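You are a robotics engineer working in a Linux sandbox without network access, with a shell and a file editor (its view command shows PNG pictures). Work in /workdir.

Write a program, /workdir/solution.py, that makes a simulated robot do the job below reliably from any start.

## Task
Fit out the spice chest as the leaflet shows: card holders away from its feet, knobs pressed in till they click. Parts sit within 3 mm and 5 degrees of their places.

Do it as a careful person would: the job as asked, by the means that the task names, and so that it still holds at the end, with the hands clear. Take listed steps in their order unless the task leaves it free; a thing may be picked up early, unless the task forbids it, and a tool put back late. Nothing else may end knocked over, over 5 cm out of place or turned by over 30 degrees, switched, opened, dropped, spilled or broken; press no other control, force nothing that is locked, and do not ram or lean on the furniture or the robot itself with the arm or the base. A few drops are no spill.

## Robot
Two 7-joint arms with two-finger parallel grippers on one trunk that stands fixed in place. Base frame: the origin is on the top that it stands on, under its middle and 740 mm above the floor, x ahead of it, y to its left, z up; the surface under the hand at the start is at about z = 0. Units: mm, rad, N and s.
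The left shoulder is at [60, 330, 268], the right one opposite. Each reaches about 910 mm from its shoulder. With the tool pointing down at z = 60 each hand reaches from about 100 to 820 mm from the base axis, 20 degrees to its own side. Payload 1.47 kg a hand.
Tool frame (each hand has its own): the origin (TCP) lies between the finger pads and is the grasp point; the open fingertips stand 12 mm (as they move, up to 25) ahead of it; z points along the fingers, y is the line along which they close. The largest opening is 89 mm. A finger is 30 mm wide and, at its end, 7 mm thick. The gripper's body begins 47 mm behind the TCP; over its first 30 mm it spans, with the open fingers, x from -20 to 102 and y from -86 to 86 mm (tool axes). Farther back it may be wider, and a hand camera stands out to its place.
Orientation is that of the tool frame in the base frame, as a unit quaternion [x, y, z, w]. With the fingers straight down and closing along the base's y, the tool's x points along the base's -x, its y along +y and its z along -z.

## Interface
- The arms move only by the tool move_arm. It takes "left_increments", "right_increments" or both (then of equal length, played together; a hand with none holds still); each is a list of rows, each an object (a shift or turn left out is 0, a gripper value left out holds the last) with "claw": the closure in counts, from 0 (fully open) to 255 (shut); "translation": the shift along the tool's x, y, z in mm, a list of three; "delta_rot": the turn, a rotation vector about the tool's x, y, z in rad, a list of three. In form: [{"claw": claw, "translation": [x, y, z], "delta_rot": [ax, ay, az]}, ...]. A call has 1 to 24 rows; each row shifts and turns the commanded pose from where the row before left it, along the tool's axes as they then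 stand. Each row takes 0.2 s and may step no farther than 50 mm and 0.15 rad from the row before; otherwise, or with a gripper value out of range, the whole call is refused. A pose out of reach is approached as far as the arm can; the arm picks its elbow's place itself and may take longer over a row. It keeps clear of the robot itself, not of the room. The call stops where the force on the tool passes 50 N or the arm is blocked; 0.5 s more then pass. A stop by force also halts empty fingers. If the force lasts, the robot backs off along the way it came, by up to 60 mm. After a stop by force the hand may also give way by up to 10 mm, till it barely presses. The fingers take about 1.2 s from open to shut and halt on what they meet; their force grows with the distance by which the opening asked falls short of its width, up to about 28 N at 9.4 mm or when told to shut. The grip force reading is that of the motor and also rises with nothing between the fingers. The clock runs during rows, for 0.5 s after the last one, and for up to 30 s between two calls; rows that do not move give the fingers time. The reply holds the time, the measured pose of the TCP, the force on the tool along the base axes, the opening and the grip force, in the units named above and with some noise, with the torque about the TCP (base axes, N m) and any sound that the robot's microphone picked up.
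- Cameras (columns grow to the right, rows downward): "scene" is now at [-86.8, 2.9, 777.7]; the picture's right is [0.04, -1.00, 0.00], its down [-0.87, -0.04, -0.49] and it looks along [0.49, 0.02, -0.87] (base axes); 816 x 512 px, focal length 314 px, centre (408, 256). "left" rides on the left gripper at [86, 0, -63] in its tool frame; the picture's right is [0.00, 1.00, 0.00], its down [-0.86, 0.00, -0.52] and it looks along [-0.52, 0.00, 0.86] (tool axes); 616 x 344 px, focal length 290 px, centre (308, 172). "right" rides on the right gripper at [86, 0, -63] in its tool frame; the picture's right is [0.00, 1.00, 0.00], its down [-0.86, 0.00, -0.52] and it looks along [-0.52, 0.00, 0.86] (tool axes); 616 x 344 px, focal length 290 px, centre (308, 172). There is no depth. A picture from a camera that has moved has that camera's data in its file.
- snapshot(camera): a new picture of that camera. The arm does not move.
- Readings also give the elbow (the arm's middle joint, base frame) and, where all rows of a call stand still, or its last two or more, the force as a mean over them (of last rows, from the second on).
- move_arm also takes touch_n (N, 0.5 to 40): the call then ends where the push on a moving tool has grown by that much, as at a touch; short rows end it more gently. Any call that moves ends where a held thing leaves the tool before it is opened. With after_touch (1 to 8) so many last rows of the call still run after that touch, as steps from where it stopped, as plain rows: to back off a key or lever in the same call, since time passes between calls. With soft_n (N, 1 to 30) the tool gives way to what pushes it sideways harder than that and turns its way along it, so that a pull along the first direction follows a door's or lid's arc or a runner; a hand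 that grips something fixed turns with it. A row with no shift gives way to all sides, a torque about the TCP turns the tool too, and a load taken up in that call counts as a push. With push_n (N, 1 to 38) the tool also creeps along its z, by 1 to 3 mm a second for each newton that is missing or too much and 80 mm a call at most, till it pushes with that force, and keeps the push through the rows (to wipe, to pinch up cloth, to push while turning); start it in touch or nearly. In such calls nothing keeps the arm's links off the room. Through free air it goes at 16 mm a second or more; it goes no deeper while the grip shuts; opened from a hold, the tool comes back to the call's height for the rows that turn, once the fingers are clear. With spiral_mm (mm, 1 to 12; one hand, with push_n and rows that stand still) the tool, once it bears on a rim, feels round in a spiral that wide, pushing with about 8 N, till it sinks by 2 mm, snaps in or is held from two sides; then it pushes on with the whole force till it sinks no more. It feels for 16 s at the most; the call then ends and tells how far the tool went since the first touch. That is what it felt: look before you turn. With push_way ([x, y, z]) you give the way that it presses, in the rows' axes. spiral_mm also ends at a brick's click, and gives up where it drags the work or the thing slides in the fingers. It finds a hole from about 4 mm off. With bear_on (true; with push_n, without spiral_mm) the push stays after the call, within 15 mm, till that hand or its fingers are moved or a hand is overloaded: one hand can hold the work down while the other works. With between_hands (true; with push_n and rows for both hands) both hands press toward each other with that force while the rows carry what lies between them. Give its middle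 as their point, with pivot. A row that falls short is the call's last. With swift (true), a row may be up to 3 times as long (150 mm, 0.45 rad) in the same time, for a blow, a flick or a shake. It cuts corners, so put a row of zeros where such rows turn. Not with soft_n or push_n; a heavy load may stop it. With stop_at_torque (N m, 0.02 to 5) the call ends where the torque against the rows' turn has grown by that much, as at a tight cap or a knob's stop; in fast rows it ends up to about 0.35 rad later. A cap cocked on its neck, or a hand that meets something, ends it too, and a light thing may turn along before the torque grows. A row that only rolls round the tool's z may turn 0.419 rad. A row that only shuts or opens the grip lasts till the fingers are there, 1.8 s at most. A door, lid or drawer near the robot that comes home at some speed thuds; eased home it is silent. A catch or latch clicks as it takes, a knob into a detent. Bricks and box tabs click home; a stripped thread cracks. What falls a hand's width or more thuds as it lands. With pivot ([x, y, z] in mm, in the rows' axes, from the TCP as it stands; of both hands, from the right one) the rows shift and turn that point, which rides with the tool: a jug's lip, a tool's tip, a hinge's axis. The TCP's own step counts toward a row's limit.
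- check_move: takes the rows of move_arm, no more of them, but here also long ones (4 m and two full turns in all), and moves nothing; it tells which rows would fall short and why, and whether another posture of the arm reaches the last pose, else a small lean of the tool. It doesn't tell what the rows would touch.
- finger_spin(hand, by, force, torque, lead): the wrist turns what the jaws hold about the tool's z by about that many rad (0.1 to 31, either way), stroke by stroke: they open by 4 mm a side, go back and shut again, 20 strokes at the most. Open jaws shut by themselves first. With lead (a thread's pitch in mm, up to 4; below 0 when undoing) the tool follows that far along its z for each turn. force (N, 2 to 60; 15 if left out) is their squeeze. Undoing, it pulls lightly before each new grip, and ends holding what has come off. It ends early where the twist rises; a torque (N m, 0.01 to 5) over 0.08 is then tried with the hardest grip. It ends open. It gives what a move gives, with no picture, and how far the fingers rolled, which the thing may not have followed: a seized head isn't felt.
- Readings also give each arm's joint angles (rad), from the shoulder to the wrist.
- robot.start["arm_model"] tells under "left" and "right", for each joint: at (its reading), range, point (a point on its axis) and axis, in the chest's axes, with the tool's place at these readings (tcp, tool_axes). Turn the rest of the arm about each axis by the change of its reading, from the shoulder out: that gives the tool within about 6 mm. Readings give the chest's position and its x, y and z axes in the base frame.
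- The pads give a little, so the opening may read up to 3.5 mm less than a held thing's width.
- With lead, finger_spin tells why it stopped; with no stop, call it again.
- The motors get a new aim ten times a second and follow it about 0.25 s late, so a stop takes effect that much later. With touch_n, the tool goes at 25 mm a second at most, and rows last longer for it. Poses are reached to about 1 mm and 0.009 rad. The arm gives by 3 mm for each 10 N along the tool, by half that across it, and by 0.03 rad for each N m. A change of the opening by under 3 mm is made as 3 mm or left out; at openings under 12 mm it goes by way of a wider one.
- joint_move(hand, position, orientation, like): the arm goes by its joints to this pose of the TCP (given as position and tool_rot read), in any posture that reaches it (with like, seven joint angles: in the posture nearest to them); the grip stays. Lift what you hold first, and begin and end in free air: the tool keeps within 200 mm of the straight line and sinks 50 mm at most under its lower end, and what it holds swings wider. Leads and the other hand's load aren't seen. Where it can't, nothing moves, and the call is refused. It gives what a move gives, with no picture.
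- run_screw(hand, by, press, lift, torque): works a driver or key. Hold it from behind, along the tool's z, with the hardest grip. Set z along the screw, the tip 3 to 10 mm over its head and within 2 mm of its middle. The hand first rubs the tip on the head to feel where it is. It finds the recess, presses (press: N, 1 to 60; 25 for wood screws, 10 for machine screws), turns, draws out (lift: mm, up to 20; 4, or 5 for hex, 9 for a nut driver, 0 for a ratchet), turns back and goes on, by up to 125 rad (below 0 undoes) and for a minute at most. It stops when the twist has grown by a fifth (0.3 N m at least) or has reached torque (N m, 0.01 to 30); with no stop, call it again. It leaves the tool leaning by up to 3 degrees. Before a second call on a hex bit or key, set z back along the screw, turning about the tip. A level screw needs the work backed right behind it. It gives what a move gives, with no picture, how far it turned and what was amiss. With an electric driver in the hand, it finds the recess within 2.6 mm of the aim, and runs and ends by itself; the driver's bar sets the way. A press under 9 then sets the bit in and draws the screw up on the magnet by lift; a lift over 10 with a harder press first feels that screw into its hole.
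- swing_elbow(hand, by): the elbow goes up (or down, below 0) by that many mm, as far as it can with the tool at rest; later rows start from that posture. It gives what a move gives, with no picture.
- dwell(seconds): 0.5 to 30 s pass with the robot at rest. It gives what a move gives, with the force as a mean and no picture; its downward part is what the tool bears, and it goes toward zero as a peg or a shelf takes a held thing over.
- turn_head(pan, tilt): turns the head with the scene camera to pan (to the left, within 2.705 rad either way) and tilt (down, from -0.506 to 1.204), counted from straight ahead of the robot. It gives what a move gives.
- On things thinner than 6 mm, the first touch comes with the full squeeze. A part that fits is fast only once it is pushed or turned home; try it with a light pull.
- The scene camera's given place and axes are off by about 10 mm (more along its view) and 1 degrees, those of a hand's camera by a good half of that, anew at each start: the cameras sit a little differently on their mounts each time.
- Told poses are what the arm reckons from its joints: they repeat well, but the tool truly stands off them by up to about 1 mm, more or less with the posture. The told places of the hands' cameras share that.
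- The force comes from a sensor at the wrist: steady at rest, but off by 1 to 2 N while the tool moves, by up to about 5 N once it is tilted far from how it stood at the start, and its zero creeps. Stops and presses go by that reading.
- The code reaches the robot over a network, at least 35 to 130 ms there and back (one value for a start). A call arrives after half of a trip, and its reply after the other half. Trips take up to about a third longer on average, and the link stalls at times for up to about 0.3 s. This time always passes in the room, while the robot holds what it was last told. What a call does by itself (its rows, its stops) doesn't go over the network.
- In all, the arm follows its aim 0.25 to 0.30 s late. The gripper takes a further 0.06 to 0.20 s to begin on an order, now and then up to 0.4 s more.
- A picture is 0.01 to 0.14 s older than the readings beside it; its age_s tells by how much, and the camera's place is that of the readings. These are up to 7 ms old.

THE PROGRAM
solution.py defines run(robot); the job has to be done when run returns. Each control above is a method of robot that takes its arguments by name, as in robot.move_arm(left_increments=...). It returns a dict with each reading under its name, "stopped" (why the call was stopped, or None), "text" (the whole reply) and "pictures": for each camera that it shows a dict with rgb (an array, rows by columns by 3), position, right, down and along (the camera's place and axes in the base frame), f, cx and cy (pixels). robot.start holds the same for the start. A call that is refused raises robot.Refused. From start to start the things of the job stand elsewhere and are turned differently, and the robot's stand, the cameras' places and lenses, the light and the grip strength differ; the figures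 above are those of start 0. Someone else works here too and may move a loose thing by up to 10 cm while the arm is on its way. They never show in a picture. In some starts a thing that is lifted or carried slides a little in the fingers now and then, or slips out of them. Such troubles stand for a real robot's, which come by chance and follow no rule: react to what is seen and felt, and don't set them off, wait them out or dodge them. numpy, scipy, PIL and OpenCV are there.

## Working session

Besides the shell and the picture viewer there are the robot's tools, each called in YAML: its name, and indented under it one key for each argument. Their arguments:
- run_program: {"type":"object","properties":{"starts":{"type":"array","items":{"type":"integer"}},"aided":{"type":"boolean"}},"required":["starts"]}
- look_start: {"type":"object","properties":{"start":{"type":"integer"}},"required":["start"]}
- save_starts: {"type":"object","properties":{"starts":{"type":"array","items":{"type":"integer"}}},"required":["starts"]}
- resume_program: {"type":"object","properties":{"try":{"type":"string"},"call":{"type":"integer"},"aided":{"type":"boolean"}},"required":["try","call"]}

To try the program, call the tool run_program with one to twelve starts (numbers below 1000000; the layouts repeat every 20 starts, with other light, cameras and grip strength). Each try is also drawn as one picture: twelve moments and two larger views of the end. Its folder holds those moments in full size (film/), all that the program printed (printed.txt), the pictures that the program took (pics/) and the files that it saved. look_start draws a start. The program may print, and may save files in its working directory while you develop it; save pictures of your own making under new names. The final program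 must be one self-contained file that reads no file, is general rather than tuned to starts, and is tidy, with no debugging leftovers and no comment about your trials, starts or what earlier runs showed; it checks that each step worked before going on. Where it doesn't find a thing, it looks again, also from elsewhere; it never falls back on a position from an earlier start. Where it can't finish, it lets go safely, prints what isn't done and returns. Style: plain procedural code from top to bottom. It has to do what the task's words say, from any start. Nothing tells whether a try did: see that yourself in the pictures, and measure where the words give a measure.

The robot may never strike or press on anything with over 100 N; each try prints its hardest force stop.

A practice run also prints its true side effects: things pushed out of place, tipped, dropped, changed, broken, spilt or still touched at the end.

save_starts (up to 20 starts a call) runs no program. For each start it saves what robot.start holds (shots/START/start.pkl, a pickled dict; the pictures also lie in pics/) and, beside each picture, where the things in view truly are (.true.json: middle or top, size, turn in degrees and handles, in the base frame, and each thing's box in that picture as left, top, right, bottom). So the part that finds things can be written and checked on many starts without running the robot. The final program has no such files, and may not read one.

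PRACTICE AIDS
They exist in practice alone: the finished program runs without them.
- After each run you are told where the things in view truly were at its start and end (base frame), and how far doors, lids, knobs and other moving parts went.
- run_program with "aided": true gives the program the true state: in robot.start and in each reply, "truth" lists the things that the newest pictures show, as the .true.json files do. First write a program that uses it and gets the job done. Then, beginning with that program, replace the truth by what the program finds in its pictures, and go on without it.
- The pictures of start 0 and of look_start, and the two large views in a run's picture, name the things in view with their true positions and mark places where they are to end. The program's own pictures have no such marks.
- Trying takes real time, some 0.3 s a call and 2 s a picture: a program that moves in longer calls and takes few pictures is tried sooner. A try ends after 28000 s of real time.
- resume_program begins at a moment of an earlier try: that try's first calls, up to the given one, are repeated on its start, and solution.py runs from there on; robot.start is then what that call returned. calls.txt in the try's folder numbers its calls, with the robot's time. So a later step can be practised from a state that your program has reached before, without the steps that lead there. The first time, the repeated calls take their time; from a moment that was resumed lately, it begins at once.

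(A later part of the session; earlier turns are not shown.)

```bash
cd /workdir; cat src/4_vision.py
```

```text
# ---------------------------------------------------------------- fitting models to pictures

COLOURS = (None, "grey", "white", "wood", "dark", "red", "other", "brown")
PLANAR = np.array([15, 15, 1e-3, 1e-5, 1e-5, 0.2])   # how far a standing thing's pose may give in a fit


def ramp(value, zero, one):
    return np.clip((value - zero) / (one - zero), 0, 1)


def camera_pose(shot):
    return frame_of(shot["position"], [shot["right"], shot["down"], shot["along"]])


def picture_from(camera, shot):
    """A picture with its camera's pose, its edges and how well each pixel matches each colour."""
    told = tool(camera) @ S["eye"][camera] if camera in HANDS else camera_pose(shot)
    rgb = cv2.GaussianBlur(np.asarray(shot["rgb"], np.float32), (0, 0), 0.7)
    value = rgb.mean(2)
    warm, yellow = np.log((rgb[..., 0] + 4) / (rgb[..., 1] + 4)), np.log((rgb[..., 1] + 4) / (rgb[..., 2] + 4))
    grey = (np.abs(warm - 0.04) < 0.14) & (np.abs(yellow - 0.04) < 0.14) & (value > 60) & (value < 200)
    cast = [np.median(np.r_[part[grey][::5], np.full(500, usual)]) for part, usual in ((warm, 0.09), (yellow, 0.1), (value, 130))]
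    warm, yellow, light = warm - cast[0], yellow - cast[1], value / cast[2]
    hue, strength = np.degrees(np.arctan2(yellow, warm)), np.hypot(warm, yellow)
    colours = [np.zeros_like(value),
               ramp(strength, 0.2, 0.1),
               ramp(strength, 0.25, 0.15) * ramp(light, 1.1, 1.3),
               np.maximum(ramp(strength, 0.08, 0.16) * ramp(hue, 42, 52) * ramp(hue, 120, 100),
                          ramp(light, 1.25, 1.4) * ramp(yellow - warm, 0.03, 0.08)),
               ramp(strength, 0.1, 0.22) * ramp(hue, 18, 28) * ramp(hue, 62, 50) * ramp(light, 1.05, 0.8),
               ramp(strength, 0.22, 0.36) * ramp(hue, 36, 29) * ramp(hue, -10, 0) * ramp(light, 0.2, 0.3),
               np.maximum(ramp(strength, 0.15, 0.25), ramp(light, 1.3, 1.45))]
    colours.append(colours[COLOURS.index("dark")] * (1 - colours[COLOURS.index("red")]))
    across, down = (cv2.Sobel(rgb, cv2.CV_32F, *way, scale=0.125) for way in ((1, 0), (0, 1)))
    slopes = np.dstack([(across * across).sum(2), 2 * (across * down).sum(2), (down * down).sum(2)])
    slopes /= (slopes[..., 0] + slopes[..., 2] + (0.05 * (value + 40)) ** 2)[..., None]
    picture = {"camera": camera, "told": told, "pose": told @ twist(S["mount"][camera]), "f": shot["f"], "rgb": rgb,
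               "centre": np.array([shot["cx"], shot["cy"]]) - 0.5, "colours": np.dstack(colours), "slopes": slopes}
    if camera in HANDS:
        picture["robot"] = hand_solids(camera)[:4] + hand_solids(OTHER[camera])
    else:
        picture["robot"] = [solid(np.eye(4), (-90, 30, -25, 25, 0, 280))] + [
            solid(shift(*ball[:3]), (0,) * 6, 0.9 * ball[3]) for hand in HANDS for ball in robot_balls(hand, joints(hand))]
    return picture


def look(camera):
    return picture_from(camera, S["robot"].snapshot(camera=camera)["pictures"][camera])


def hand_solids(hand):
    """What a hand hides in a picture: its fingers, then its body and its camera."""
    tip, half = tip_reach(opening(hand)), opening(hand) / 2
    boxes = [(-16, 16, *sorted((side * (half + 1), side * (half + thick))), -47, tip - back)
             for side in (-1, 1) for thick, back in ((7, 0), (14, 11))]
    boxes += [(-14, 14, -half - 48, half + 48, -70, tip - 48), (-45, 45, -55, 55, -260, -47), (45, 113, -17, 17, -115, -65)]
    return [solid(tool(hand), box, 1.5) for box in boxes]


def pixels(picture, points):
    """Where points in the camera's axes show in its picture."""
    return points[..., :2] / np.maximum(points[..., 2:], 1) * picture["f"] + picture["centre"]


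def within(picture, at, border=3):
    return ((at >= border) & (at <= np.array(picture["rgb"].shape[1::-1]) - 1 - border)).all(-1)


def sample(image, at, way=cv2.INTER_LINEAR):
    at = at.astype(np.float32)
    return cv2.remap(image, at[..., 0], at[..., 1], way, borderMode=cv2.BORDER_REPLICATE)


def first_hit(eye, points, solids, grow=0.0):
    """At what share of the way from the eye to each point the first solid lies."""
    hit = np.full(len(points), np.inf)
    if not len(points):
        return hit
    middle = points.mean(0)
    spread = np.linalg.norm(points - middle, axis=1).max()
    sight = np.linspace(eye, middle, 12)
    for into, half, radius in solids:
        half = half + radius + grow - 0.05
        if np.linalg.norm(np.maximum(np.abs(apply(into, sight)) - half, 0), axis=1).min() < spread + 50:
            start = apply(into, eye)
            way = apply(into, points) - start + 1e-9
            one, other = (-half - start) / way, (half - start) / way
            enter, leave = np.minimum(one, other).max(1), np.maximum(one, other).min(1)
            hit = np.where((enter < leave) & (leave >= 0), np.minimum(hit, enter), hit)
    return hit


def unhidden(eye, points, solids, grow=0.0):
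    """Which points the eye sees past the solids."""
    return first_hit(eye, points, solids, grow) > 1


def hiders(picture, without=None):
    return picture["robot"] + [one for thing in THINGS if thing is not without and thing["kind"] != "clutter"
                               for one in solids_of(thing["kind"], thing["pose"])]


@functools.cache
def box_model(kind):
    """Points on a shape's edges with their directions, and points on its skin with their colours."""
    boxes = SHAPES[kind]
    low, high = (np.array([box[first:6:2] for box in boxes], float) for first in (0, 1))
    size = np.linalg.norm(high.max(0) - low.min(0))

    def colour_at(points):
        found = np.zeros(len(points), int)
        for box, a, b in zip(boxes, low, high):
            found[((points > a) & (points < b)).all(1)] = COLOURS.index(box[6])
        return found

    def spaced(a, b, step):
        count = max(round((b - a) / step), 1)
        return a + (np.arange(count) + 0.5) * (b - a) / count

    edges, skin = [], []
    for (box, a, b), axis in itertools.product(zip(boxes, low, high), range(3)):
        along, u, v = np.roll(np.eye(3), -axis, 0) * [[1], [0.1], [0.1]]
        grid = [spaced(a[i], b[i], size / 55) if i == axis else (a[i], b[i]) for i in range(3)]
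        points = np.array(list(itertools.product(*grid)))
        q = [colour_at(points + s * u + t * v) for s in (-1, 1) for t in (-1, 1)]
        flat = ((q[0] == q[1]) & (q[2] == q[3])) | ((q[0] == q[2]) & (q[1] == q[3]))
        edges += [np.r_[point, along] for point in points[~flat]]
        grid = [(a[i], b[i]) if i == axis else spaced(a[i], b[i], size / 9) for i in range(3)]
        points = np.array(list(itertools.product(*grid)))
        bare = colour_at(points + 0.1 * along) * colour_at(points - 0.1 * along) == 0
        skin += [np.r_[point, COLOURS.index(box[6])] for point in points[bare]]
    for x, y, z, radius in BORES.get(kind, []):
        edges += [(x + radius * np.cos(t), y + radius * np.sin(t), z, -np.sin(t), np.cos(t), 0) for t in np.arange(16) * np.pi / 8]
    skin = np.array(skin)
    if kind in DRAWERS:
        card = DEPTHS[kind] / 2 - 8.7
        skin = skin[(skin[:, 2] < 0) | (np.abs(skin[:, 0]) > 15) | (np.abs(skin[:, 1] - card) > 6)]
        skin = np.vstack([skin, [(x, card + y, 1, COLOURS.index("white")) for x in range(-10, 11, 4) for y in (-1.5, 1.5)]])
    return np.unique(np.round(edges, 3), axis=0), skin


@functools.cache
def knob_model():
    """A grid of points on the knob with their normals."""
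    length = np.r_[0, np.cumsum(np.linalg.norm(np.diff(KNOB, axis=0), axis=1))]
    line = np.column_stack([np.interp(np.arange(0, length[-1], 0.5), length, column) for column in KNOB.T])
    dz, dr = unit(np.gradient(line, axis=0)).T
    angle = np.arange(48) * np.pi / 24

    def turned(z, r):
        return np.dstack([np.outer(r, np.cos(angle)), np.outer(r, np.sin(angle)), np.outer(z, np.ones(48))])

    return turned(*line.T), turned(-dr, dz)


# Points on the outline of the open fingers, with its direction there, in tool axes.
FINGER_EDGES = np.array([point for s in (-1, 1) for point in (
    [(x, 44.4 * s, 10.2, 1, 0, 0) for x in range(-11, 12)] + [(-14.5, 44.4 * s, z, 0, 0, 1) for z in range(-16, 9)]
    + [(15.8, 51.4 * s, z / 2, 0, 0, 1) for z in range(4, 17)] + [(14.2, y / 4 * s, 10.85, 0, 1, 0) for y in range(188, 200)])])


def outward(kind, eye):
    """The edges and the skin of a shape that face an eye, all in the shape's axes."""
    if kind == "fingers":
        return FINGER_EDGES, None
    if kind != "knob":
        own = [solid(np.eye(4), box) for box in SHAPES[kind]]
        return [part[unhidden(eye, part[:, :3], own)] for part in box_model(kind)]
    points, normals = knob_model()
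    facing = ((eye - points) * normals).sum(2) > 0
    rim = (facing != np.roll(facing, 1, 1)) | (facing != np.vstack([facing[:1], facing[:-1]]))
    rays = unit(points[rim] - eye)
    probes = (points[rim] + 0.5 * normals[rim])[:, None] + np.arange(-25.0, 25)[:, None] * rays[:, None]
    free = (np.hypot(probes[..., 0], probes[..., 1]) >= np.interp(probes[..., 2], *KNOB.T)).all(1)
    skin = 0.8 * points[::3, ::4][facing[::3, ::4]] + [0, 0, 2]
    return (np.hstack([points[rim], unit(np.cross(normals[rim], rays))])[free],
            np.c_[skin, np.full(len(skin), COLOURS.index("brown"))])


def image_normals(picture, seen, edges):
    at = pixels(picture, apply(seen, edges[:, :3]))
    along = unit(pixels(picture, apply(seen, edges[:, :3] + 0.1 * edges[:, 3:])) - at)
    return at, np.c_[-along[:, 1], along[:, 0]]


def scores(picture, kind, pose, solids, shifts=np.zeros((1, 3))):
    """How well edges and colours match with the shape at each shift from the pose, and how much of it shows."""
    eye, seen = picture["pose"][:3, 3], inv(picture["pose"]) @ pose
    total, shown = 1, 0
    for part in outward(kind, apply(inv(pose), eye)):
        part = part[::len(part) // 130 + 1] if len(shifts) > 1 else part
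        at = pixels(picture, apply(seen, part[:, :3]) + (shifts @ picture["pose"][:3, :3])[:, None])
        shows = within(picture, at) & unhidden(eye, apply(pose, part[:, :3]), solids)
        column, row = np.where(shows, np.moveaxis(at, 2, 0) + 0.5, 0).astype(int)
        if part.shape[1] == 6:
            x, y = image_normals(picture, seen, part)[1].T
            match = (picture["slopes"][row, column] * np.c_[x * x, x * y, y * y]).sum(2)
        else:
            match = picture["colours"][row, column, part[:, 3].astype(int)]
        total *= np.sqrt(np.where(shows, match, 0.4).sum(1).clip(0) / max(len(part), 1))
        shown += 0.5 * shows.sum(1) / max(len(part), 1)
    return total, shown


def search(picture, kind, poses, span, solids, plane=np.eye(3)[:2]):
    """The best match among the poses, each shifted by up to span in a plane: its score and pose."""
    best = (0.0, poses[0])
    for pose in poses:
        step = max(1.5 * np.linalg.norm(pose[:3, 3] - picture["pose"][:3, 3]) / picture["f"], span / 12)
        steps = np.arange(-round(span / step), round(span / step) + 1) * step
        shifts = np.array(list(itertools.product(steps, steps))) @ plane
        match = scores(picture, kind, pose, solids, shifts)[0]
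        if match.max() > best[0]:
            best = (match.max(), shift(*shifts[match.argmax()]) @ pose)
    return best


def edge_near(picture, at, normals, width):
    """The nearest clear edge across each point: its offset in pixels, and whether there is one."""
    steps = np.arange(-width - 1, width + 1.01, 0.5)
    profile = sample(picture["rgb"], at[:, None] + steps[:, None] * normals[:, None], cv2.INTER_CUBIC)
    slope = np.linalg.norm(profile[:, 2:] - profile[:, :-2], axis=2)
    before, peak, after = slope[:, :-2], slope[:, 1:-1], slope[:, 2:]
    merit = np.where((peak >= before) & (peak > after), peak * np.exp(-(steps[2:-2] / width) ** 2), 0)
    pick = np.arange(len(at)), merit.argmax(1)
    offset = steps[2:-2][pick[1]] + 0.25 * (before - after)[pick] / np.minimum((before - 2 * peak + after)[pick], -1e-6)
    return offset, (merit[pick] > 0) & (peak[pick] > 0.035 * (profile.mean((1, 2)) + 60))


def fit(views, give, widths=(4, 2.5, 1.5, 1.5)):
    """Adjusts parameters, each free by about its give, until the shapes' edges lie on those of the pictures.

    A view is a picture, a kind, the solids that may hide it, and its pose in the camera's axes as a function
    of the parameters. Gives the parameters and the share of the edge points that were found in place.
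    """
    x = np.zeros(len(give))
    for width in widths:
        pairs, count = [], 0
        for picture, kind, solids, seen in views:
            T = seen(x)
            edges = outward(kind, inv(T)[:3, 3])[0]
            at, normals = image_normals(picture, T, edges)
            shows = within(picture, at) & unhidden(picture["pose"][:3, 3], apply(picture["pose"] @ T, edges[:, :3]), solids)
            if shows.any():
                edges, at, normals, count = edges[shows], at[shows], normals[shows], count + shows.sum()
                offset, found = edge_near(picture, at, normals, width * (3 if kind == "fingers" else 1))
                pairs.append((picture, seen, edges[found, :3], normals[found], ((at * normals).sum(1) + offset)[found]))
        if not pairs:
            return x, 0.0

        def misses(y):
            return np.concatenate([(pixels(picture, apply(seen(y), points)) * normals).sum(1) - where
                                   for picture, seen, points, normals, where in pairs])

        miss = misses(x)
        J = np.column_stack([(misses(x + 1e-3 * nudge) - miss) * 1e3 for nudge in np.diag(give)])
        step = np.zeros(len(x))
        for _ in range(6):
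            weight = 1 / (1 + ((miss + J @ step) / (0.25 * width)) ** 2)
            step = -np.linalg.solve(J.T @ (weight[:, None] * J) + np.eye(len(x)), J.T @ (weight * miss) + x / give)
        x = x + step * give
    S["last fit"] = pairs, x #D
    return x, (np.abs(miss + J @ step) < 0.8).sum() / count


def nudged(pose, step):
    """The pose moved by a step along, and turned about, the room's axes through its own origin."""
    T = twist(np.r_[0, 0, 0, step[3:]]) @ pose
    T[:3, 3] = pose[:3, 3] + step[:3]
    return T


def refine(picture, kind, pose, solids, give=PLANAR, **options):
    into = inv(picture["pose"])
    x, share = fit([(picture, kind, solids, lambda x: into @ nudged(pose, x))], give, **options)
    return nudged(pose, x), share


def match_near(picture, kind, poses, span, solids):
    """Searches coarsely, then finely, then fits. Gives the score, how much shows, and the pose."""
    pose = search(picture, kind, poses, span, solids)[1]
    pose = search(picture, kind, turns(pose, range(-6, 7, 2)), 5, solids)[1]
    pose = refine(picture, kind, pose, solids)[0]
    score, shown = scores(picture, kind, pose, solids)
    return score[0], shown[0], pose


def colour_of(picture, colour):
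    return np.ascontiguousarray(picture["colours"][..., COLOURS.index(colour)])


def patches(picture, mask, height, size, solids, least=0.45):
    """Places at a height where the mask shows a patch of about this size that the solids do not hide."""
    step = max(size / 8, 2.5)
    grid = np.dstack(np.meshgrid(np.arange(-100, 1100, step), np.arange(-750, 750, step), [height])).astype(float)
    at = pixels(picture, apply(inv(picture["pose"]), grid))
    match = sample(mask, at) * within(picture, at)
    match[match > 0] *= unhidden(picture["pose"][:3, 3], grid[match > 0], solids, 3.0)
    match = cv2.GaussianBlur(match, (0, 0), 0.3 * size / step, borderType=cv2.BORDER_CONSTANT)
    tops = (match >= cv2.dilate(match, np.ones((7, 7)))) & (match > least)
    return grid[tops][np.argsort(-match[tops])]


def turns(pose, degrees):
    return [nudged(pose, np.radians([0, 0, 0, 0, 0, angle])) for angle in degrees]


def rough_judge(picture, kind, solids):
    """A quick and forgiving score for many poses at once, as a function of the poses and of the blur in pixels."""
    grid = np.dstack(np.meshgrid(*(np.arange(1, size + 1, 3) for size in picture["rgb"].shape[1::-1])))
    rays = np.c_[(grid.reshape(-1, 2) - picture["centre"]) / picture["f"], np.ones(grid[..., 0].size)]
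    depth = 1000 * first_hit(picture["pose"][:3, 3], apply(picture["pose"], 1000 * rays), solids, 2.0).reshape(grid.shape[:2])
    strength, gaps = picture["slopes"] @ [1, 0, 1], []
    for angle in np.arange(12) * np.pi / 12:
        across = picture["slopes"] @ [np.sin(angle) ** 2, -np.sin(angle) * np.cos(angle), np.cos(angle) ** 2]
        edge = cv2.morphologyEx(np.uint8((strength > 0.3) & (across > 0.94 * strength)), cv2.MORPH_OPEN, np.ones((2, 2)))
        gaps.append(cv2.distanceTransform(1 - edge, cv2.DIST_L2, 3))
    gaps, parts = np.dstack(gaps), [np.random.default_rng(0).permutation(part)[:count] for part, count in zip(box_model(kind), (70, 50))]
    low, high = (np.array([box[first:6:2] for box in SHAPES[kind]]) for first in (0, 1))
    middle, half = (low.min(0) + high.max(0)) / 2, (high.max(0) - low.min(0)) / 2

    def judge(poses, blur):
        seen, total = inv(picture["pose"]) @ poses, 1
        for part in parts:
            side = np.where(np.abs(part[:, :3] - middle) > half - 2.6, np.sign(part[:, :3] - middle), 0)
            facing = ((inv(seen)[:, None, :3, 3] - part[:, :3]) * side > 0).any(2)
            points = apply(seen, part[:, :3])
            at = pixels(picture, points)
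            inside = within(picture, at)
            column, row = np.where(inside, np.moveaxis(at, 2, 0) + 0.5, 0).astype(int)
            if part.shape[1] == 6:
                along = pixels(picture, apply(seen, part[:, :3] + part[:, 3:])) - at
                way = np.round(np.arctan2(along[..., 1], along[..., 0]) * 12 / np.pi).astype(int) % 12
                match = 1 / (1 + (gaps[row, column, way] / blur) ** 2)
            else:
                match = picture["colours"][row, column, part[:, 3].astype(int)]
            match = np.where(inside & (points[..., 2] < depth[row // 3, column // 3]), match, 0.35)
            total *= 0.05 + (match * facing).sum(1) / (facing.sum(1) + 1)
        return total

    return judge


def tumbled(pictures, screens, kind, place):
    """Poses that match the pictures for a part that lies propped any way near a place, by a narrowing random search."""
    judges = [rough_judge(picture, kind, solids) for picture, solids in zip(pictures, screens)]
    chance, centring = np.random.default_rng(0), shift(*-np.array(MIDDLE[kind]))

    def rated(middles, spins, blur):
        poses = np.tile(np.eye(4), (len(middles), 1, 1))
        poses[:, :3, :3], poses[:, :3, 3] = Rotation.from_quat(spins).as_matrix(), middles
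        return np.prod([judge(poses @ centring, blur) for judge in judges], 0)

    middles = np.c_[place[:2] + chance.normal(0, 35, (20000, 2)), chance.triangular(0, 30, 140, 20000)]
    spins = unit(chance.normal(size=(20000, 4)))
    for keep, steps, stride, blur in ((1000, 15, 10, 12), (300, 40, 6, 8), (80, 80, 3, 5), (12, 100, 1, 3)):
        merit = rated(middles, spins, blur)
        best = np.argsort(-merit)[:keep]
        middles, spins, merit = middles[best], spins[best], merit[best]
        for _ in range(steps):
            step = chance.normal(0, stride, (keep, 7)) * (chance.random((keep, 7)) < 0.6)
            tried = middles + step[:, :3], unit(spins + step[:, 3:] / 110)
            new = rated(*tried, blur)
            better = new > merit
            middles[better], spins[better], merit[better] = tried[0][better], tried[1][better], new[better]
    found = []
    for k in np.argsort(-merit):
        pose = shift(*middles[k]) @ twist(np.r_[0, 0, 0, Rotation.from_quat(spins[k]).as_rotvec()])
        if all(apart(pose, other)[0] > 5 for other in found):
            found.append(pose)
    poses = []
    for pose, flip in itertools.product(found[:3], (np.eye(4), turn("x", 180), turn("y", 180), turn("z", 180))):
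        views = [(picture, kind, solids, lambda x, into=inv(picture["pose"]) @ pose @ flip: into @ twist(x) @ centring)
                 for picture, solids in zip(pictures, screens)]
        poses.append(pose @ flip @ twist(fit(views, np.array([4, 4, 4, 0.1, 0.1, 0.1]), (6, 4, 2.5, 1.5))[0]) @ centring)
    return poses
```

```bash
cd /workdir; cat src/5_finding.py
```

```text
# ---------------------------------------------------------------- finding things

HEAD_VIEWS = ((0.0, 1.0), (0.5, 0.9), (-0.5, 0.9))
LOOSE = np.array([6, 6, 4, 0.02, 0.02, 0.05])   # how far a pose may give where the camera is in doubt
SURE = 0.62                                     # the least score of a true match


def view_of(point, distance, hands=HANDS, earlier=(), without=None, across=None, slope=60):
    """Takes a hand picture of a point from about this slope, from another side than the earlier pictures.

    If asked, it looks across a given direction. The other arm parks, unless it holds a part.
    """
    leans = [(0, 0), (20, 0), (-20, 0), (0, 20), (0, -20), (30, 0), (30, 25), (30, -25), (-40, 0), (0, 40), (0, -40), (-80, 0)]
    options = []
    for hand in hands:
        eye, busy = S["eye"][hand] @ twist(S["mount"][hand]), load_of(OTHER[hand])
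        poses = np.array([turn("z", yaw) @ turn("y", pitch) @ turn("x", roll) @ DOWN
                          for yaw in range(0, 360, 30) for pitch, roll in leans])
        poses[:, :3, 3] = point - apply(poses @ eye, [[0, 0, distance]])[:, 0]
        cameras, solids = poses @ eye, obstacles(hand, other=joints(OTHER[hand]) if busy else PARKED)
        q, cost = reach(hand, poses, solids)
        cost[clearance(carried(poses, hand_balls(opening(hand))), solids) < 25] = np.inf
        cost += (np.maximum(np.abs(np.degrees(np.arcsin(-cameras[:, 2, 2])) - slope) - 8, 0) / 10
                 + 0.15 * np.abs(q - joints(hand)).max(1) + 1.5 * (1 + poses[:, 2, 2]))
        for picture in earlier:
            cost += 4 * np.exp(-np.linalg.norm(rotation_vector(inv(picture["pose"]) @ cameras), axis=1) ** 2)
        if across is not None:
            cost += 4 * (unit(cameras[:, :2, 2]) @ across[:2]) ** 2
        around = point + 12 * np.array([[1, 0, 0], [-1, 0, 0], [0, 1, 0], [0, -1, 0]])
        screens = hiders({"robot": hand_solids(OTHER[hand]) if busy else []}, without)
        for k in np.argsort(cost)[:30]:
            hidden = 1 - unhidden(cameras[k, :3, 3], around, screens).mean()
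            options.append((cost[k] + 4 * hidden, hand, q[k], poses[k]))
    for cost, hand, q, pose in sorted(options, key=lambda option: option[0])[:4]:
        if np.isfinite(cost):
            with contextlib.suppress(Trouble):
                if not load_of(OTHER[hand]):
                    park(OTHER[hand])
                travel(hand, q, pose)
                return look(hand)
            log("   view failed") #D
    raise Trouble("no view of that place")


def head_view(pan, tilt):
    for hand in HANDS:
        park(hand)
    order("turn_head", pan=pan, tilt=tilt)
    return look("scene")


def near(places, point, distance):
    return [place for place in places if np.linalg.norm(place[:2] - point[:2]) < distance]


def find_fixture(picture, kind):
    """Looks for the chest, or for one of the things that stand round it. Gives score, share shown and pose."""
    solids = hiders(picture)
    chest = next((thing["pose"] for thing in of_kind("chest")), None)
    if kind == "chest":
        places = near(patches(picture, colour_of(picture, "dark"), 60, 130, solids), np.zeros(2), 750)[:3]
        guesses = [(turns(shift(*place[:2]), range(0, 180, 10)), 36) for place in places]
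    elif kind == "leaflet":
        to_board = shift(*chest[:3, 3]) @ turn("z", heading(of_kind("back board")[0]["pose"]))
        guesses = [([pose @ turn("x", 62) for pose in turns(to_board @ shift(x, y), range(-12, 13, 3))], 36)
                   for x in range(-210, 211, 70) for y in (170, 240)]
    else:
        kind, height, size = ("full rack", 30, 120) if kind == "rack" else (kind, 18, 70)
        places = near(patches(picture, colour_of(picture, "wood"), height, size, solids), chest[:3, 3], 500)[:8]
        guesses = [(turns(shift(*place[:2]), heading(chest) + np.array([0, 90])), 0.45 * size) for place in places]
    matches = [match_near(picture, kind, poses, span, solids) for poses, span in guesses]
    return max(matches, key=lambda match: match[0], default=(0.0, 0.0, None))


def board_signs(picture, frame, ahead):
    """How clearly the back board's foot, and its top, show at each distance ahead in a frame.

    At its foot the bench's grey gives way to wood, and along its top the wood ends.
    """
    signs = np.zeros((2, len(ahead)))
    for top, height in enumerate(SHAPES["back board"][0][4:6]):
        grid = apply(frame, np.dstack(np.meshgrid(np.arange(-700, 701, 20), ahead, [height])))
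        at = pixels(picture, apply(inv(picture["pose"]), grid))
        shows = within(picture, at) & unhidden(picture["pose"][:3, 3], grid.reshape(-1, 3), hiders(picture)).reshape(at.shape[:2])
        bench, wood = (sample(colour_of(picture, colour), at) * shows for colour in ("grey", "wood"))
        light = sample(np.log(picture["rgb"].mean(2) + 10), at)
        for k in range(6, len(ahead) - 20):
            if top:
                edge = ramp(np.abs(light[k - 2:k + 3].mean(0) - light[k + 6:k + 11].mean(0)), 0.1, 0.4)
                signs[top, k] = (wood[k - 6:k].mean(0) * shows[k + 10] * edge).sum()
            else:
                signs[top, k] = (bench[k - 6:k].mean(0) * wood[k:k + 6].mean(0) * wood[k:k + 20].mean(0)).sum()
    return signs


def note_board(pictures):
    """The back board stands square to the chest, on one of its four sides."""
    forget(*of_kind("back board"))
    frames, ahead = turns(of_kind("chest")[0]["pose"], range(0, 360, 90)), np.arange(280, 640, 4)
    signs = np.array([sum(board_signs(picture, frame, ahead) for picture in pictures).prod(0) for frame in frames])
    side, k = np.unravel_index(signs.argmax(), signs.shape)
    log("board", signs.max(1), ahead[k]) #D
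    new_thing("back board", frames[side] @ shift(y=ahead[k]))


def note_fixtures(pictures):
    """Takes the first clear match for each of the standing things, or else the best that any picture gives.

    The back board tells on which side the leaflet stands, and is measured again once it is known what that hides.
    """
    for kind in ("chest", "leaflet", "rack", "block"):
        if not of_kind(kind):
            best = (0.0, 0.0, None)
            for picture in pictures:
                if best[0] < SURE + 0.1:
                    best = max(best, find_fixture(picture, kind), key=lambda match: match[0])
                    log("fixture", kind, best[0], best[1], None if best[2] is None else (best[2][:3, 3], round(heading(best[2]), 1))) #D
            if best[0] < SURE - 0.15:
                raise Trouble(f"no {kind} is in sight")
            new_thing(kind, best[2])
        if kind in ("chest", "leaflet"):
            note_board(pictures)
    for y in RACK_SLOTS:
        new_thing("short divider", of_kind("rack")[0]["pose"] @ shift(0, y, RIM))


def along_sight(picture, place, height):
    """The point at a height that shows where the place does."""
    eye = picture["pose"][:3, 3]
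    return eye + (place - eye) * (eye[2] - height) / (eye[2] - place[2])


def floors(picture, place, height):
    """The heights of the tops on which a thing of this height may lie, on the line of sight to a place."""
    found = [0.0]
    for kind, top in (("chest", RIM), ("block", 18.0), ("rack", 6.0)):
        for thing in of_kind(kind):
            x, y, _ = apply(inv(thing["pose"]), along_sight(picture, place, top + height))
            left, right, front, back = SHAPES[kind][0][:4]
            inside = min(x - left, right - x, y - front, back - y)
            if inside > 14 * (kind == "chest"):
                found = [top] + found * bool(inside < 25 or kind == "chest")
    return found


def recognise(picture, kinds, place, span, solids, rests=slice(1)):
    """Matches for a part of these kinds at rest with its middle in line with a place: score, pose and kind of each."""
    found = []
    for kind in kinds:
        rounds = []
        for rest in [resting(kind, tipped) for tipped in RESTS[kind][rests]]:
            height, sector = apply(rest, MIDDLE[kind])[2], 90 if kind == "knob" else 180
            for floor, first in itertools.product(floors(picture, place, height), range(0, 360, sector)):
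                spot = shift(*along_sight(picture, place, floor + height)[:2], floor)
                rounds.append([spot @ turn("z", yaw) @ rest for yaw in range(first, first + sector, 12)])
        for block in of_kind("block") * (kind == "knob"):
            rounds += [[block["pose"] @ shift(*hole)] for hole in BLOCK_HOLES
                       if near([apply(block["pose"], hole)], along_sight(picture, place, 32), span + 6)]
        for poses in rounds:
            score, _, pose = match_near(picture, kind, poses, span if len(poses) > 1 else 4, solids)
            found.append((score - oddness(kind, pose), pose, kind))
    return found


def oddness(kind, pose):
    """A match must be clearly better to count for a part that lies in an unusual way."""
    if kind == "knob":
        return 0.08 * (pose[2, 2] < 0)
    return 0.03 * (pose[2, 2] < 1 - 1e-7) + 0.03 * (np.abs(pose[2, :3]).max() < 1 - 1e-7)


def likeliest(matches):
    return max(matches, key=lambda match: match[0], default=(0.0, None, None))


def on_bench(place):
    """Whether a part can be at this place: near enough to the work, and not where the robot stands."""
    shoulders = [arm["shoulder"] for arm in S["arms"].values()]
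    return (near([place], of_kind("chest")[0]["pose"][:3, 3], 680) and near(shoulders, place, 900)
            and not near(shoulders, place, 88) and clearance_of(place, obstacles("left")[1:2]) > 5)


def note_parts(picture, kinds, rests=slice(1)):
    """Adds the knobs or the upright drawers that the picture shows and that are not known yet."""
    solids = hiders(picture)
    if kinds == DRAWERS:
        span, places = 14, [place - 33 * UP for place in patches(picture, colour_of(picture, "red"), 70, 45, solids, 0.35)]
    else:
        span, places = 6, list(patches(picture, colour_of(picture, "brown"), 10, 18, solids, 0.35))
        places += [apply(block["pose"], hole) + KNOB_HEAD * UP for block in of_kind("block") for hole in BLOCK_HOLES]
        if rests.stop is None:
            places += near(patches(picture, colour_of(picture, "brown"), RIM + 10, 18, solids), of_kind("chest")[0]["pose"][:3, 3], 110)
    for place in list(filter(on_bench, places))[:30]:
        solids = hiders(picture)
        if unhidden(picture["pose"][:3, 3], place[None], solids)[0] and not near(S["blanks"], place, 2.5 * span):
            score, pose, kind = likeliest(recognise(picture, kinds, place, span, solids, rests))
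            if score > 0.55: log("   part?", kind, score, place, pose[:3, 3], pose[2, :3]) #D
            if score > SURE:
                new_thing(kind, pose)["score"] = score


def clearance_of(point, solids):
    return clearance(np.r_[point, 0][None, None], solids, 200)[0]


def note_clutter(picture):
    """Takes whatever else is big and stands near the work for an obstacle."""
    forget(*of_kind("clutter"))
    for place in near(patches(picture, colour_of(picture, "other"), 0, 80, hiders(picture), 0.3), of_kind("chest")[0]["pose"][:3, 3], 800):
        new_thing("clutter", shift(*along_sight(picture, place, 45)[:2]))


def locate_chest(picture, pose):
    """Where the chest seems to be in one picture: the share of its edges that were found, and its pose."""
    solids = hiders(picture, of_kind("chest")[0])
    best = (0.0, pose)
    for height in (0, 4, -4, 8, -8, 12, -12, 17, -17, 22, -22, 27, -27):
        if best[0] < 0.8:
            guesses = [shift(x, y, height) @ pose for x in (-52, 0, 52) for y in (-52, 0, 52)]
            guess = match_near(picture, "chest", guesses, 28, solids)[2]
            best = max(best, refine(picture, "chest", guess, solids, LOOSE)[::-1], key=lambda match: match[0])
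    return best


def correct_camera(camera, pictures, poses, free):
    """Finds how a camera really sits on its mount, from the chest, which seemed to be at the poses, and the fingers.

    The unknowns are the mount, the chest's pose and, for each picture, the arm's small error. Gives the share
    of the edges that then lie in place.
    """
    chest, count = of_kind("chest")[0], len(pictures)
    give = np.r_[np.array([5, 5, 8, 0.012, 0.012, 0.012]) * (1 if camera in HANDS else 1.8), free,
                 np.tile([0.2, 0.2, 0.2, 0.0006, 0.0006, 0.0006], count)]
    corners = list(itertools.product((-98, 98), (-65, 71), (0, RIM)))

    def seen(k, x):
        return inv(pictures[k]["told"] @ twist(x[:6] + x[12 + 6 * k:18 + 6 * k])) @ nudged(chest["pose"], x[6:12])

    def misses(x):
        return np.concatenate([x] + [(pixels(picture, apply(seen(k, x * give), corners))
                                      - pixels(picture, apply(inv(picture["pose"]) @ poses[k], corners))).ravel() * 2
                                     for k, picture in enumerate(pictures)])

    rough = least_squares(misses, np.zeros(len(give)), loss="soft_l1", max_nfev=30).x * give
    views = [(picture, "chest", hiders(picture, chest), lambda x, k=k: seen(k, rough + x)) for k, picture in enumerate(pictures)]
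    if camera in HANDS:
        views += [(picture, "fingers", [], lambda x: inv(S["eye"][camera] @ twist((rough + x)[:6]))) for picture in pictures]
    x, share = fit(views, give, (4, 3, 2.5, 2, 1.5))
    log("camera", camera, (rough + x)[:6] * [1, 1, 1, 100, 100, 100], "chest", (rough + x)[6:12] * [1, 1, 1, 57, 57, 57], "share", share) #D
    S["mount"][camera], chest["pose"] = (rough + x)[:6], nudged(chest["pose"], (rough + x)[6:12])
    return share


def calibrate(hand, first):
    """Looks at the chest from several sides, till the pictures agree. The first hand also tells at which end its feet are."""
    chest, pictures, matches = of_kind("chest")[0], [], []
    ways = [chest["pose"], chest["pose"] @ shift(y=6) @ turn("z", 180)][:1 + first]
    for distance in (280, 240, 240, 240, 280, 320, 260, 300):
        try:
            pictures.append(view_of(apply(ways[0], [0, 0, 60]), distance, [hand], pictures, chest))
        except Trouble:
            continue
        found = [locate_chest(pictures[-1], pose) for pose in ways]
        log("   chest view", hand, np.array([f[0] for f in found]), np.array([f[1][2, 3] for f in found])) #D
        if max(share for share, _ in found) > 0.7:
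            matches.append((pictures[-1], found))
        if len(matches) >= (4 if len(pictures) < 7 else 2):
            way = np.argmax(np.sum([[share for share, _ in found] for _, found in matches], 0))
            chest["pose"] = ways[way]
            if correct_camera(hand, [picture for picture, _ in matches], [found[way][1] for _, found in matches],
                              PLANAR if first else PLANAR / 25) > 0.7:
                return
    raise Trouble(f"the {hand} hand's camera does not show the chest")


def read_rack():
    """Tells which divider stands in each slot of the rack, and which way round."""
    rack, pictures = of_kind("rack")[0], []
    ways = (("long divider", 0), ("short divider", 0), ("short divider", 180))
    dividers = of_kind(*DIVIDERS)
    votes, fits = np.zeros((len(dividers), 3)), [(0.0, thing["pose"]) for thing in dividers]
    while len(pictures) < 2 or (len(pictures) < 4 and np.diff(np.sort(votes))[:, 1].min() < 0.08):
        pictures.append(view_of(apply(rack["pose"], [0, 0, 40]), 250, HANDS, pictures, rack, rack["pose"][:3, 0]))
        for k, thing in enumerate(dividers):
            solids = hiders(pictures[-1], thing)
            found = [match_near(pictures[-1], kind, turns(thing["pose"], [angle]), 16, solids) + (angle,) for kind, angle in ways]
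            score, _, pose, angle = max(found, key=lambda match: match[0])
            thing["pose"] = pose @ turn("z", -angle)
            fits[k] = max(fits[k], (score, thing["pose"]), key=lambda match: match[0])
            votes[k] += [scores(pictures[-1], kind, thing["pose"] @ turn("z", angle), solids)[0][0] for kind, angle in ways]
    log("rack", votes.ravel() / len(pictures)) #D
    for thing, vote, (score, pose) in zip(dividers, votes, fits):
        kind, angle = ways[vote.argmax()]
        thing.update(kind=kind, pose=pose @ turn("z", angle), sure=True)
        S["slots"] += turns(pose, (0, 180))
        if score < SURE:
            forget(thing)


def survey():
    """Finds the chest and all round it, and learns how the cameras sit."""
    pictures = [head_view(pan, tilt) for pan, tilt in HEAD_VIEWS]
    note_fixtures(pictures)
    chest = of_kind("chest")[0]
    for k, hand in enumerate(sorted(HANDS, key=lambda hand: apart(chest["pose"], shift(*S["arms"][hand]["shoulder"]))[0])):
        calibrate(hand, k == 0)
    pictures[0] = head_view(*HEAD_VIEWS[0])
    correct_camera("scene", pictures[:1], [locate_chest(pictures[0], chest["pose"])[1]], PLANAR / 100)
    for picture in pictures:
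        picture["pose"] = picture["told"] @ twist(S["mount"]["scene"])
    THINGS[:] = [chest]
    note_fixtures(pictures)


def missing(kind):
    """How many parts like this one are not accounted for."""
    return sum(COUNTS[one] for one in family(kind)) - sum(thing["done"] or thing["score"] > 0.72 for thing in of_kind(*family(kind)))


def glance(kind):
    """Brings the list of the loose parts up to date from a picture of the whole bench."""
    S["bench"] = picture = head_view(*HEAD_VIEWS[0])
    for thing in loose(*DRAWERS, "knob"):
        solids = hiders(picture, thing)
        score, shown, _ = match_near(picture, thing["kind"], [thing["pose"]], 4, solids)
        if score < SURE - 0.05 and shown > 0.7:
            log("   gone", thing["kind"], score, shown, thing["pose"][:3, 3]) #D
            forget(thing)
    if missing(DRAWERS[0]) > 0:
        note_parts(picture, DRAWERS)
    if kind == "knob" and missing(kind) > 0:
        note_parts(picture, (kind,))
    note_clutter(picture)


def note_neighbours(picture, thing):
    """Corrects the places of the things round a part from a close picture of it."""
    for other in of_kind("block") + loose(*DRAWERS, "knob"):
        if other is not thing and near([other["pose"][:3, 3]], middle_of(thing), 140):
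            score, shown, pose = match_near(picture, other["kind"], [other["pose"]], 8, hiders(picture, other))
            if score > 0.75 and shown > 0.7:
                other["pose"] = pose


def inspect(thing):
    """Takes a close look at a loose part, in doubt from several sides, and corrects what is known of it."""
    kinds, place, knob = family(thing["kind"]), middle_of(thing), thing["kind"] == "knob"
    pictures, screens, found, best = [], [], [], likeliest([])

    def rated(matches):
        """Scores for how well each match agrees with all the pictures that show it."""
        return [(np.average([search(picture, kind, [pose], 3, solids)[0] for picture, solids in zip(pictures, screens)],
                            weights=[0.05 + scores(picture, kind, pose, solids)[1][0] for picture, solids in zip(pictures, screens)])
                 - oddness(kind, pose), pose, kind) for _, pose, kind in matches]

    for distance in (150, 150, 180, 220) if knob else (210, 250, 250, 300):
        try:
            pictures.append(view_of(place, distance, HANDS, pictures, thing, slope=68))
        except Trouble:
            continue
        note_neighbours(pictures[-1], thing)
        screens.append(hiders(pictures[-1], thing))
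        found += recognise(pictures[-1], kinds, place, 20, screens[-1], slice(None if knob else 1))
        found = rated(sorted(found, key=lambda match: -match[0])[:8])
        if not knob and len(pictures) > 1 and likeliest(found)[0] < 0.78:
            found += rated([(0, pose, kind) for kind in kinds for pose in tumbled(pictures, screens, kind, place)])
            _, pose, kind = likeliest(found)
            found += rated(recognise(pictures[-1], [kind], apply(pose, MIDDLE[kind]), 6, screens[-1], slice(None)))
        best = likeliest(found)
        log("inspect", thing["kind"], "->", best[2], best[0], best[1][:3, 3], best[1][2, :3], round(heading(best[1]))) #D
        rival = likeliest([match for match in found if abs(match[1][2, 2] - best[1][2, 2]) > 0.5])[0]
        if best[0] > (max(0.8, rival + 0.12), 0.76, 0)[len(pictures) - 1] or (best[0] < SURE - 0.06 and (knob or len(pictures) > 1)):
            break
    if best[0] > SURE + 0.04:
        thing.update(score=best[0], pose=best[1], kind=best[2], sure=True)
        forget(*[one for one in of_kind("clutter") if near([one["pose"][:3, 3]], middle_of(thing), 60)])
    else:
        S["blanks"].append(place)
        S["doubts"].append(best)
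        forget(thing)
    return thing["sure"]


def follow_up(picture, kind, places):
    """Looks closely for a missing part at places where a picture shows something that nothing known accounts for."""
    size = 10 if kind == "knob" else 30
    for place in places:
        place = along_sight(picture, place, floors(picture, place, size)[0] + size)
        if missing(kind) > 0 and on_bench(place) and not near(S["blanks"], place, 2 * size):
            thing = new_thing(kind, shift(*place) @ inv(shift(*MIDDLE[kind])))
            thing["score"] = 0.0
            if inspect(thing):
                return


def trace(thing):
    """Looks for a part that has fallen: where the bench looks different now, and where it was taken from."""
    kind, before = thing["kind"], S["bench"]
    glance(kind)
    picture = S["bench"]
    change = ramp(np.abs(np.log((picture["rgb"] + 10) / (before["rgb"] + 10))).max(2), 0.1, 0.25)
    change *= 1 - colour_of(picture, "grey")
    solids = picture["robot"] + [one for other in loose(*COUNTS) for one in solids_of(other["kind"], other["pose"])]
    places = list(patches(picture, change, 0, 18 if kind == "knob" else 60, solids, 0.3))
    log("   changes", places) #D
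    follow_up(picture, kind, places[:3] + [apply(thing["home"], MIDDLE[kind])] * (kind != "knob"))


def searching_views(around):
    """Pictures of the bench, first with the head, then with the hands, beginning where the head cannot see."""
    chest = of_kind("chest")[0]["pose"][:3, 3]
    spots = np.array(list(itertools.product(range(0, 950, 25), range(-600, 601, 25), [10.0])))
    room = clearance(np.c_[spots, np.zeros(len(spots))][:, None], obstacles("left")[1:])
    spots = spots[(room > 12) & (np.linalg.norm(spots - chest, axis=1) < 600)]
    for board in of_kind("back board"):
        spots = spots[apply(inv(board["pose"]), spots)[:, 1] < 0]

    def shown(picture):
        return (within(picture, pixels(picture, apply(inv(picture["pose"]), spots)), 25)
                & unhidden(picture["pose"][:3, 3], spots, hiders(picture), 8.0))

    picture, S["blanks"] = head_view(*HEAD_VIEWS[0]), []
    spots = spots[np.argsort(np.linalg.norm(spots - around, axis=1) + 250 * shown(picture))]
    yield picture
    for _ in range(16):
        if len(spots):
            try:
                picture = view_of(spots[0], 280, slope=70)
            except Trouble:
                spots = spots[np.linalg.norm(spots - spots[0], axis=1) > 80]
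                continue
            far = np.linalg.norm(spots - picture["pose"][:3, 3], axis=1) > 450
            spots = spots[(far | ~shown(picture)) & (np.linalg.norm(spots - spots[0], axis=1) > 30)]
            yield picture


def find(kind):
    """A loose part of this kind, seen from close by. Searches the bench if none is known.

    If that fails, gives the best of the doubtful matches, for the fingers to try, or else None.
    """
    around = S.get("last seen", of_kind("chest")[0]["pose"][:3, 3])
    views, S["doubts"] = searching_views(around), []
    while True:
        for thing in sorted(loose(*family(kind)), key=lambda thing: (thing["kind"] != kind, thing["fails"], -thing["score"])):
            if (thing["sure"] or inspect(thing)) and thing["kind"] == kind:
                return thing
        picture = next(views, None)
        if picture is None:
            score, pose, _ = likeliest([doubt for doubt in S["doubts"] if doubt[2] == kind])
            log("doubtful", kind, score) #D
            return new_thing(kind, pose) if score > SURE - 0.04 else None
        if kind not in DIVIDERS:
            note_parts(picture, family(kind), slice(None if kind == "knob" else 1))
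        if kind != "knob" and not loose(kind):
            places = patches(picture, colour_of(picture, "other"), 0, 60, hiders(picture), 0.45)
            follow_up(picture, kind, sorted(places, key=lambda place: np.linalg.norm(place - around))[:2])
```

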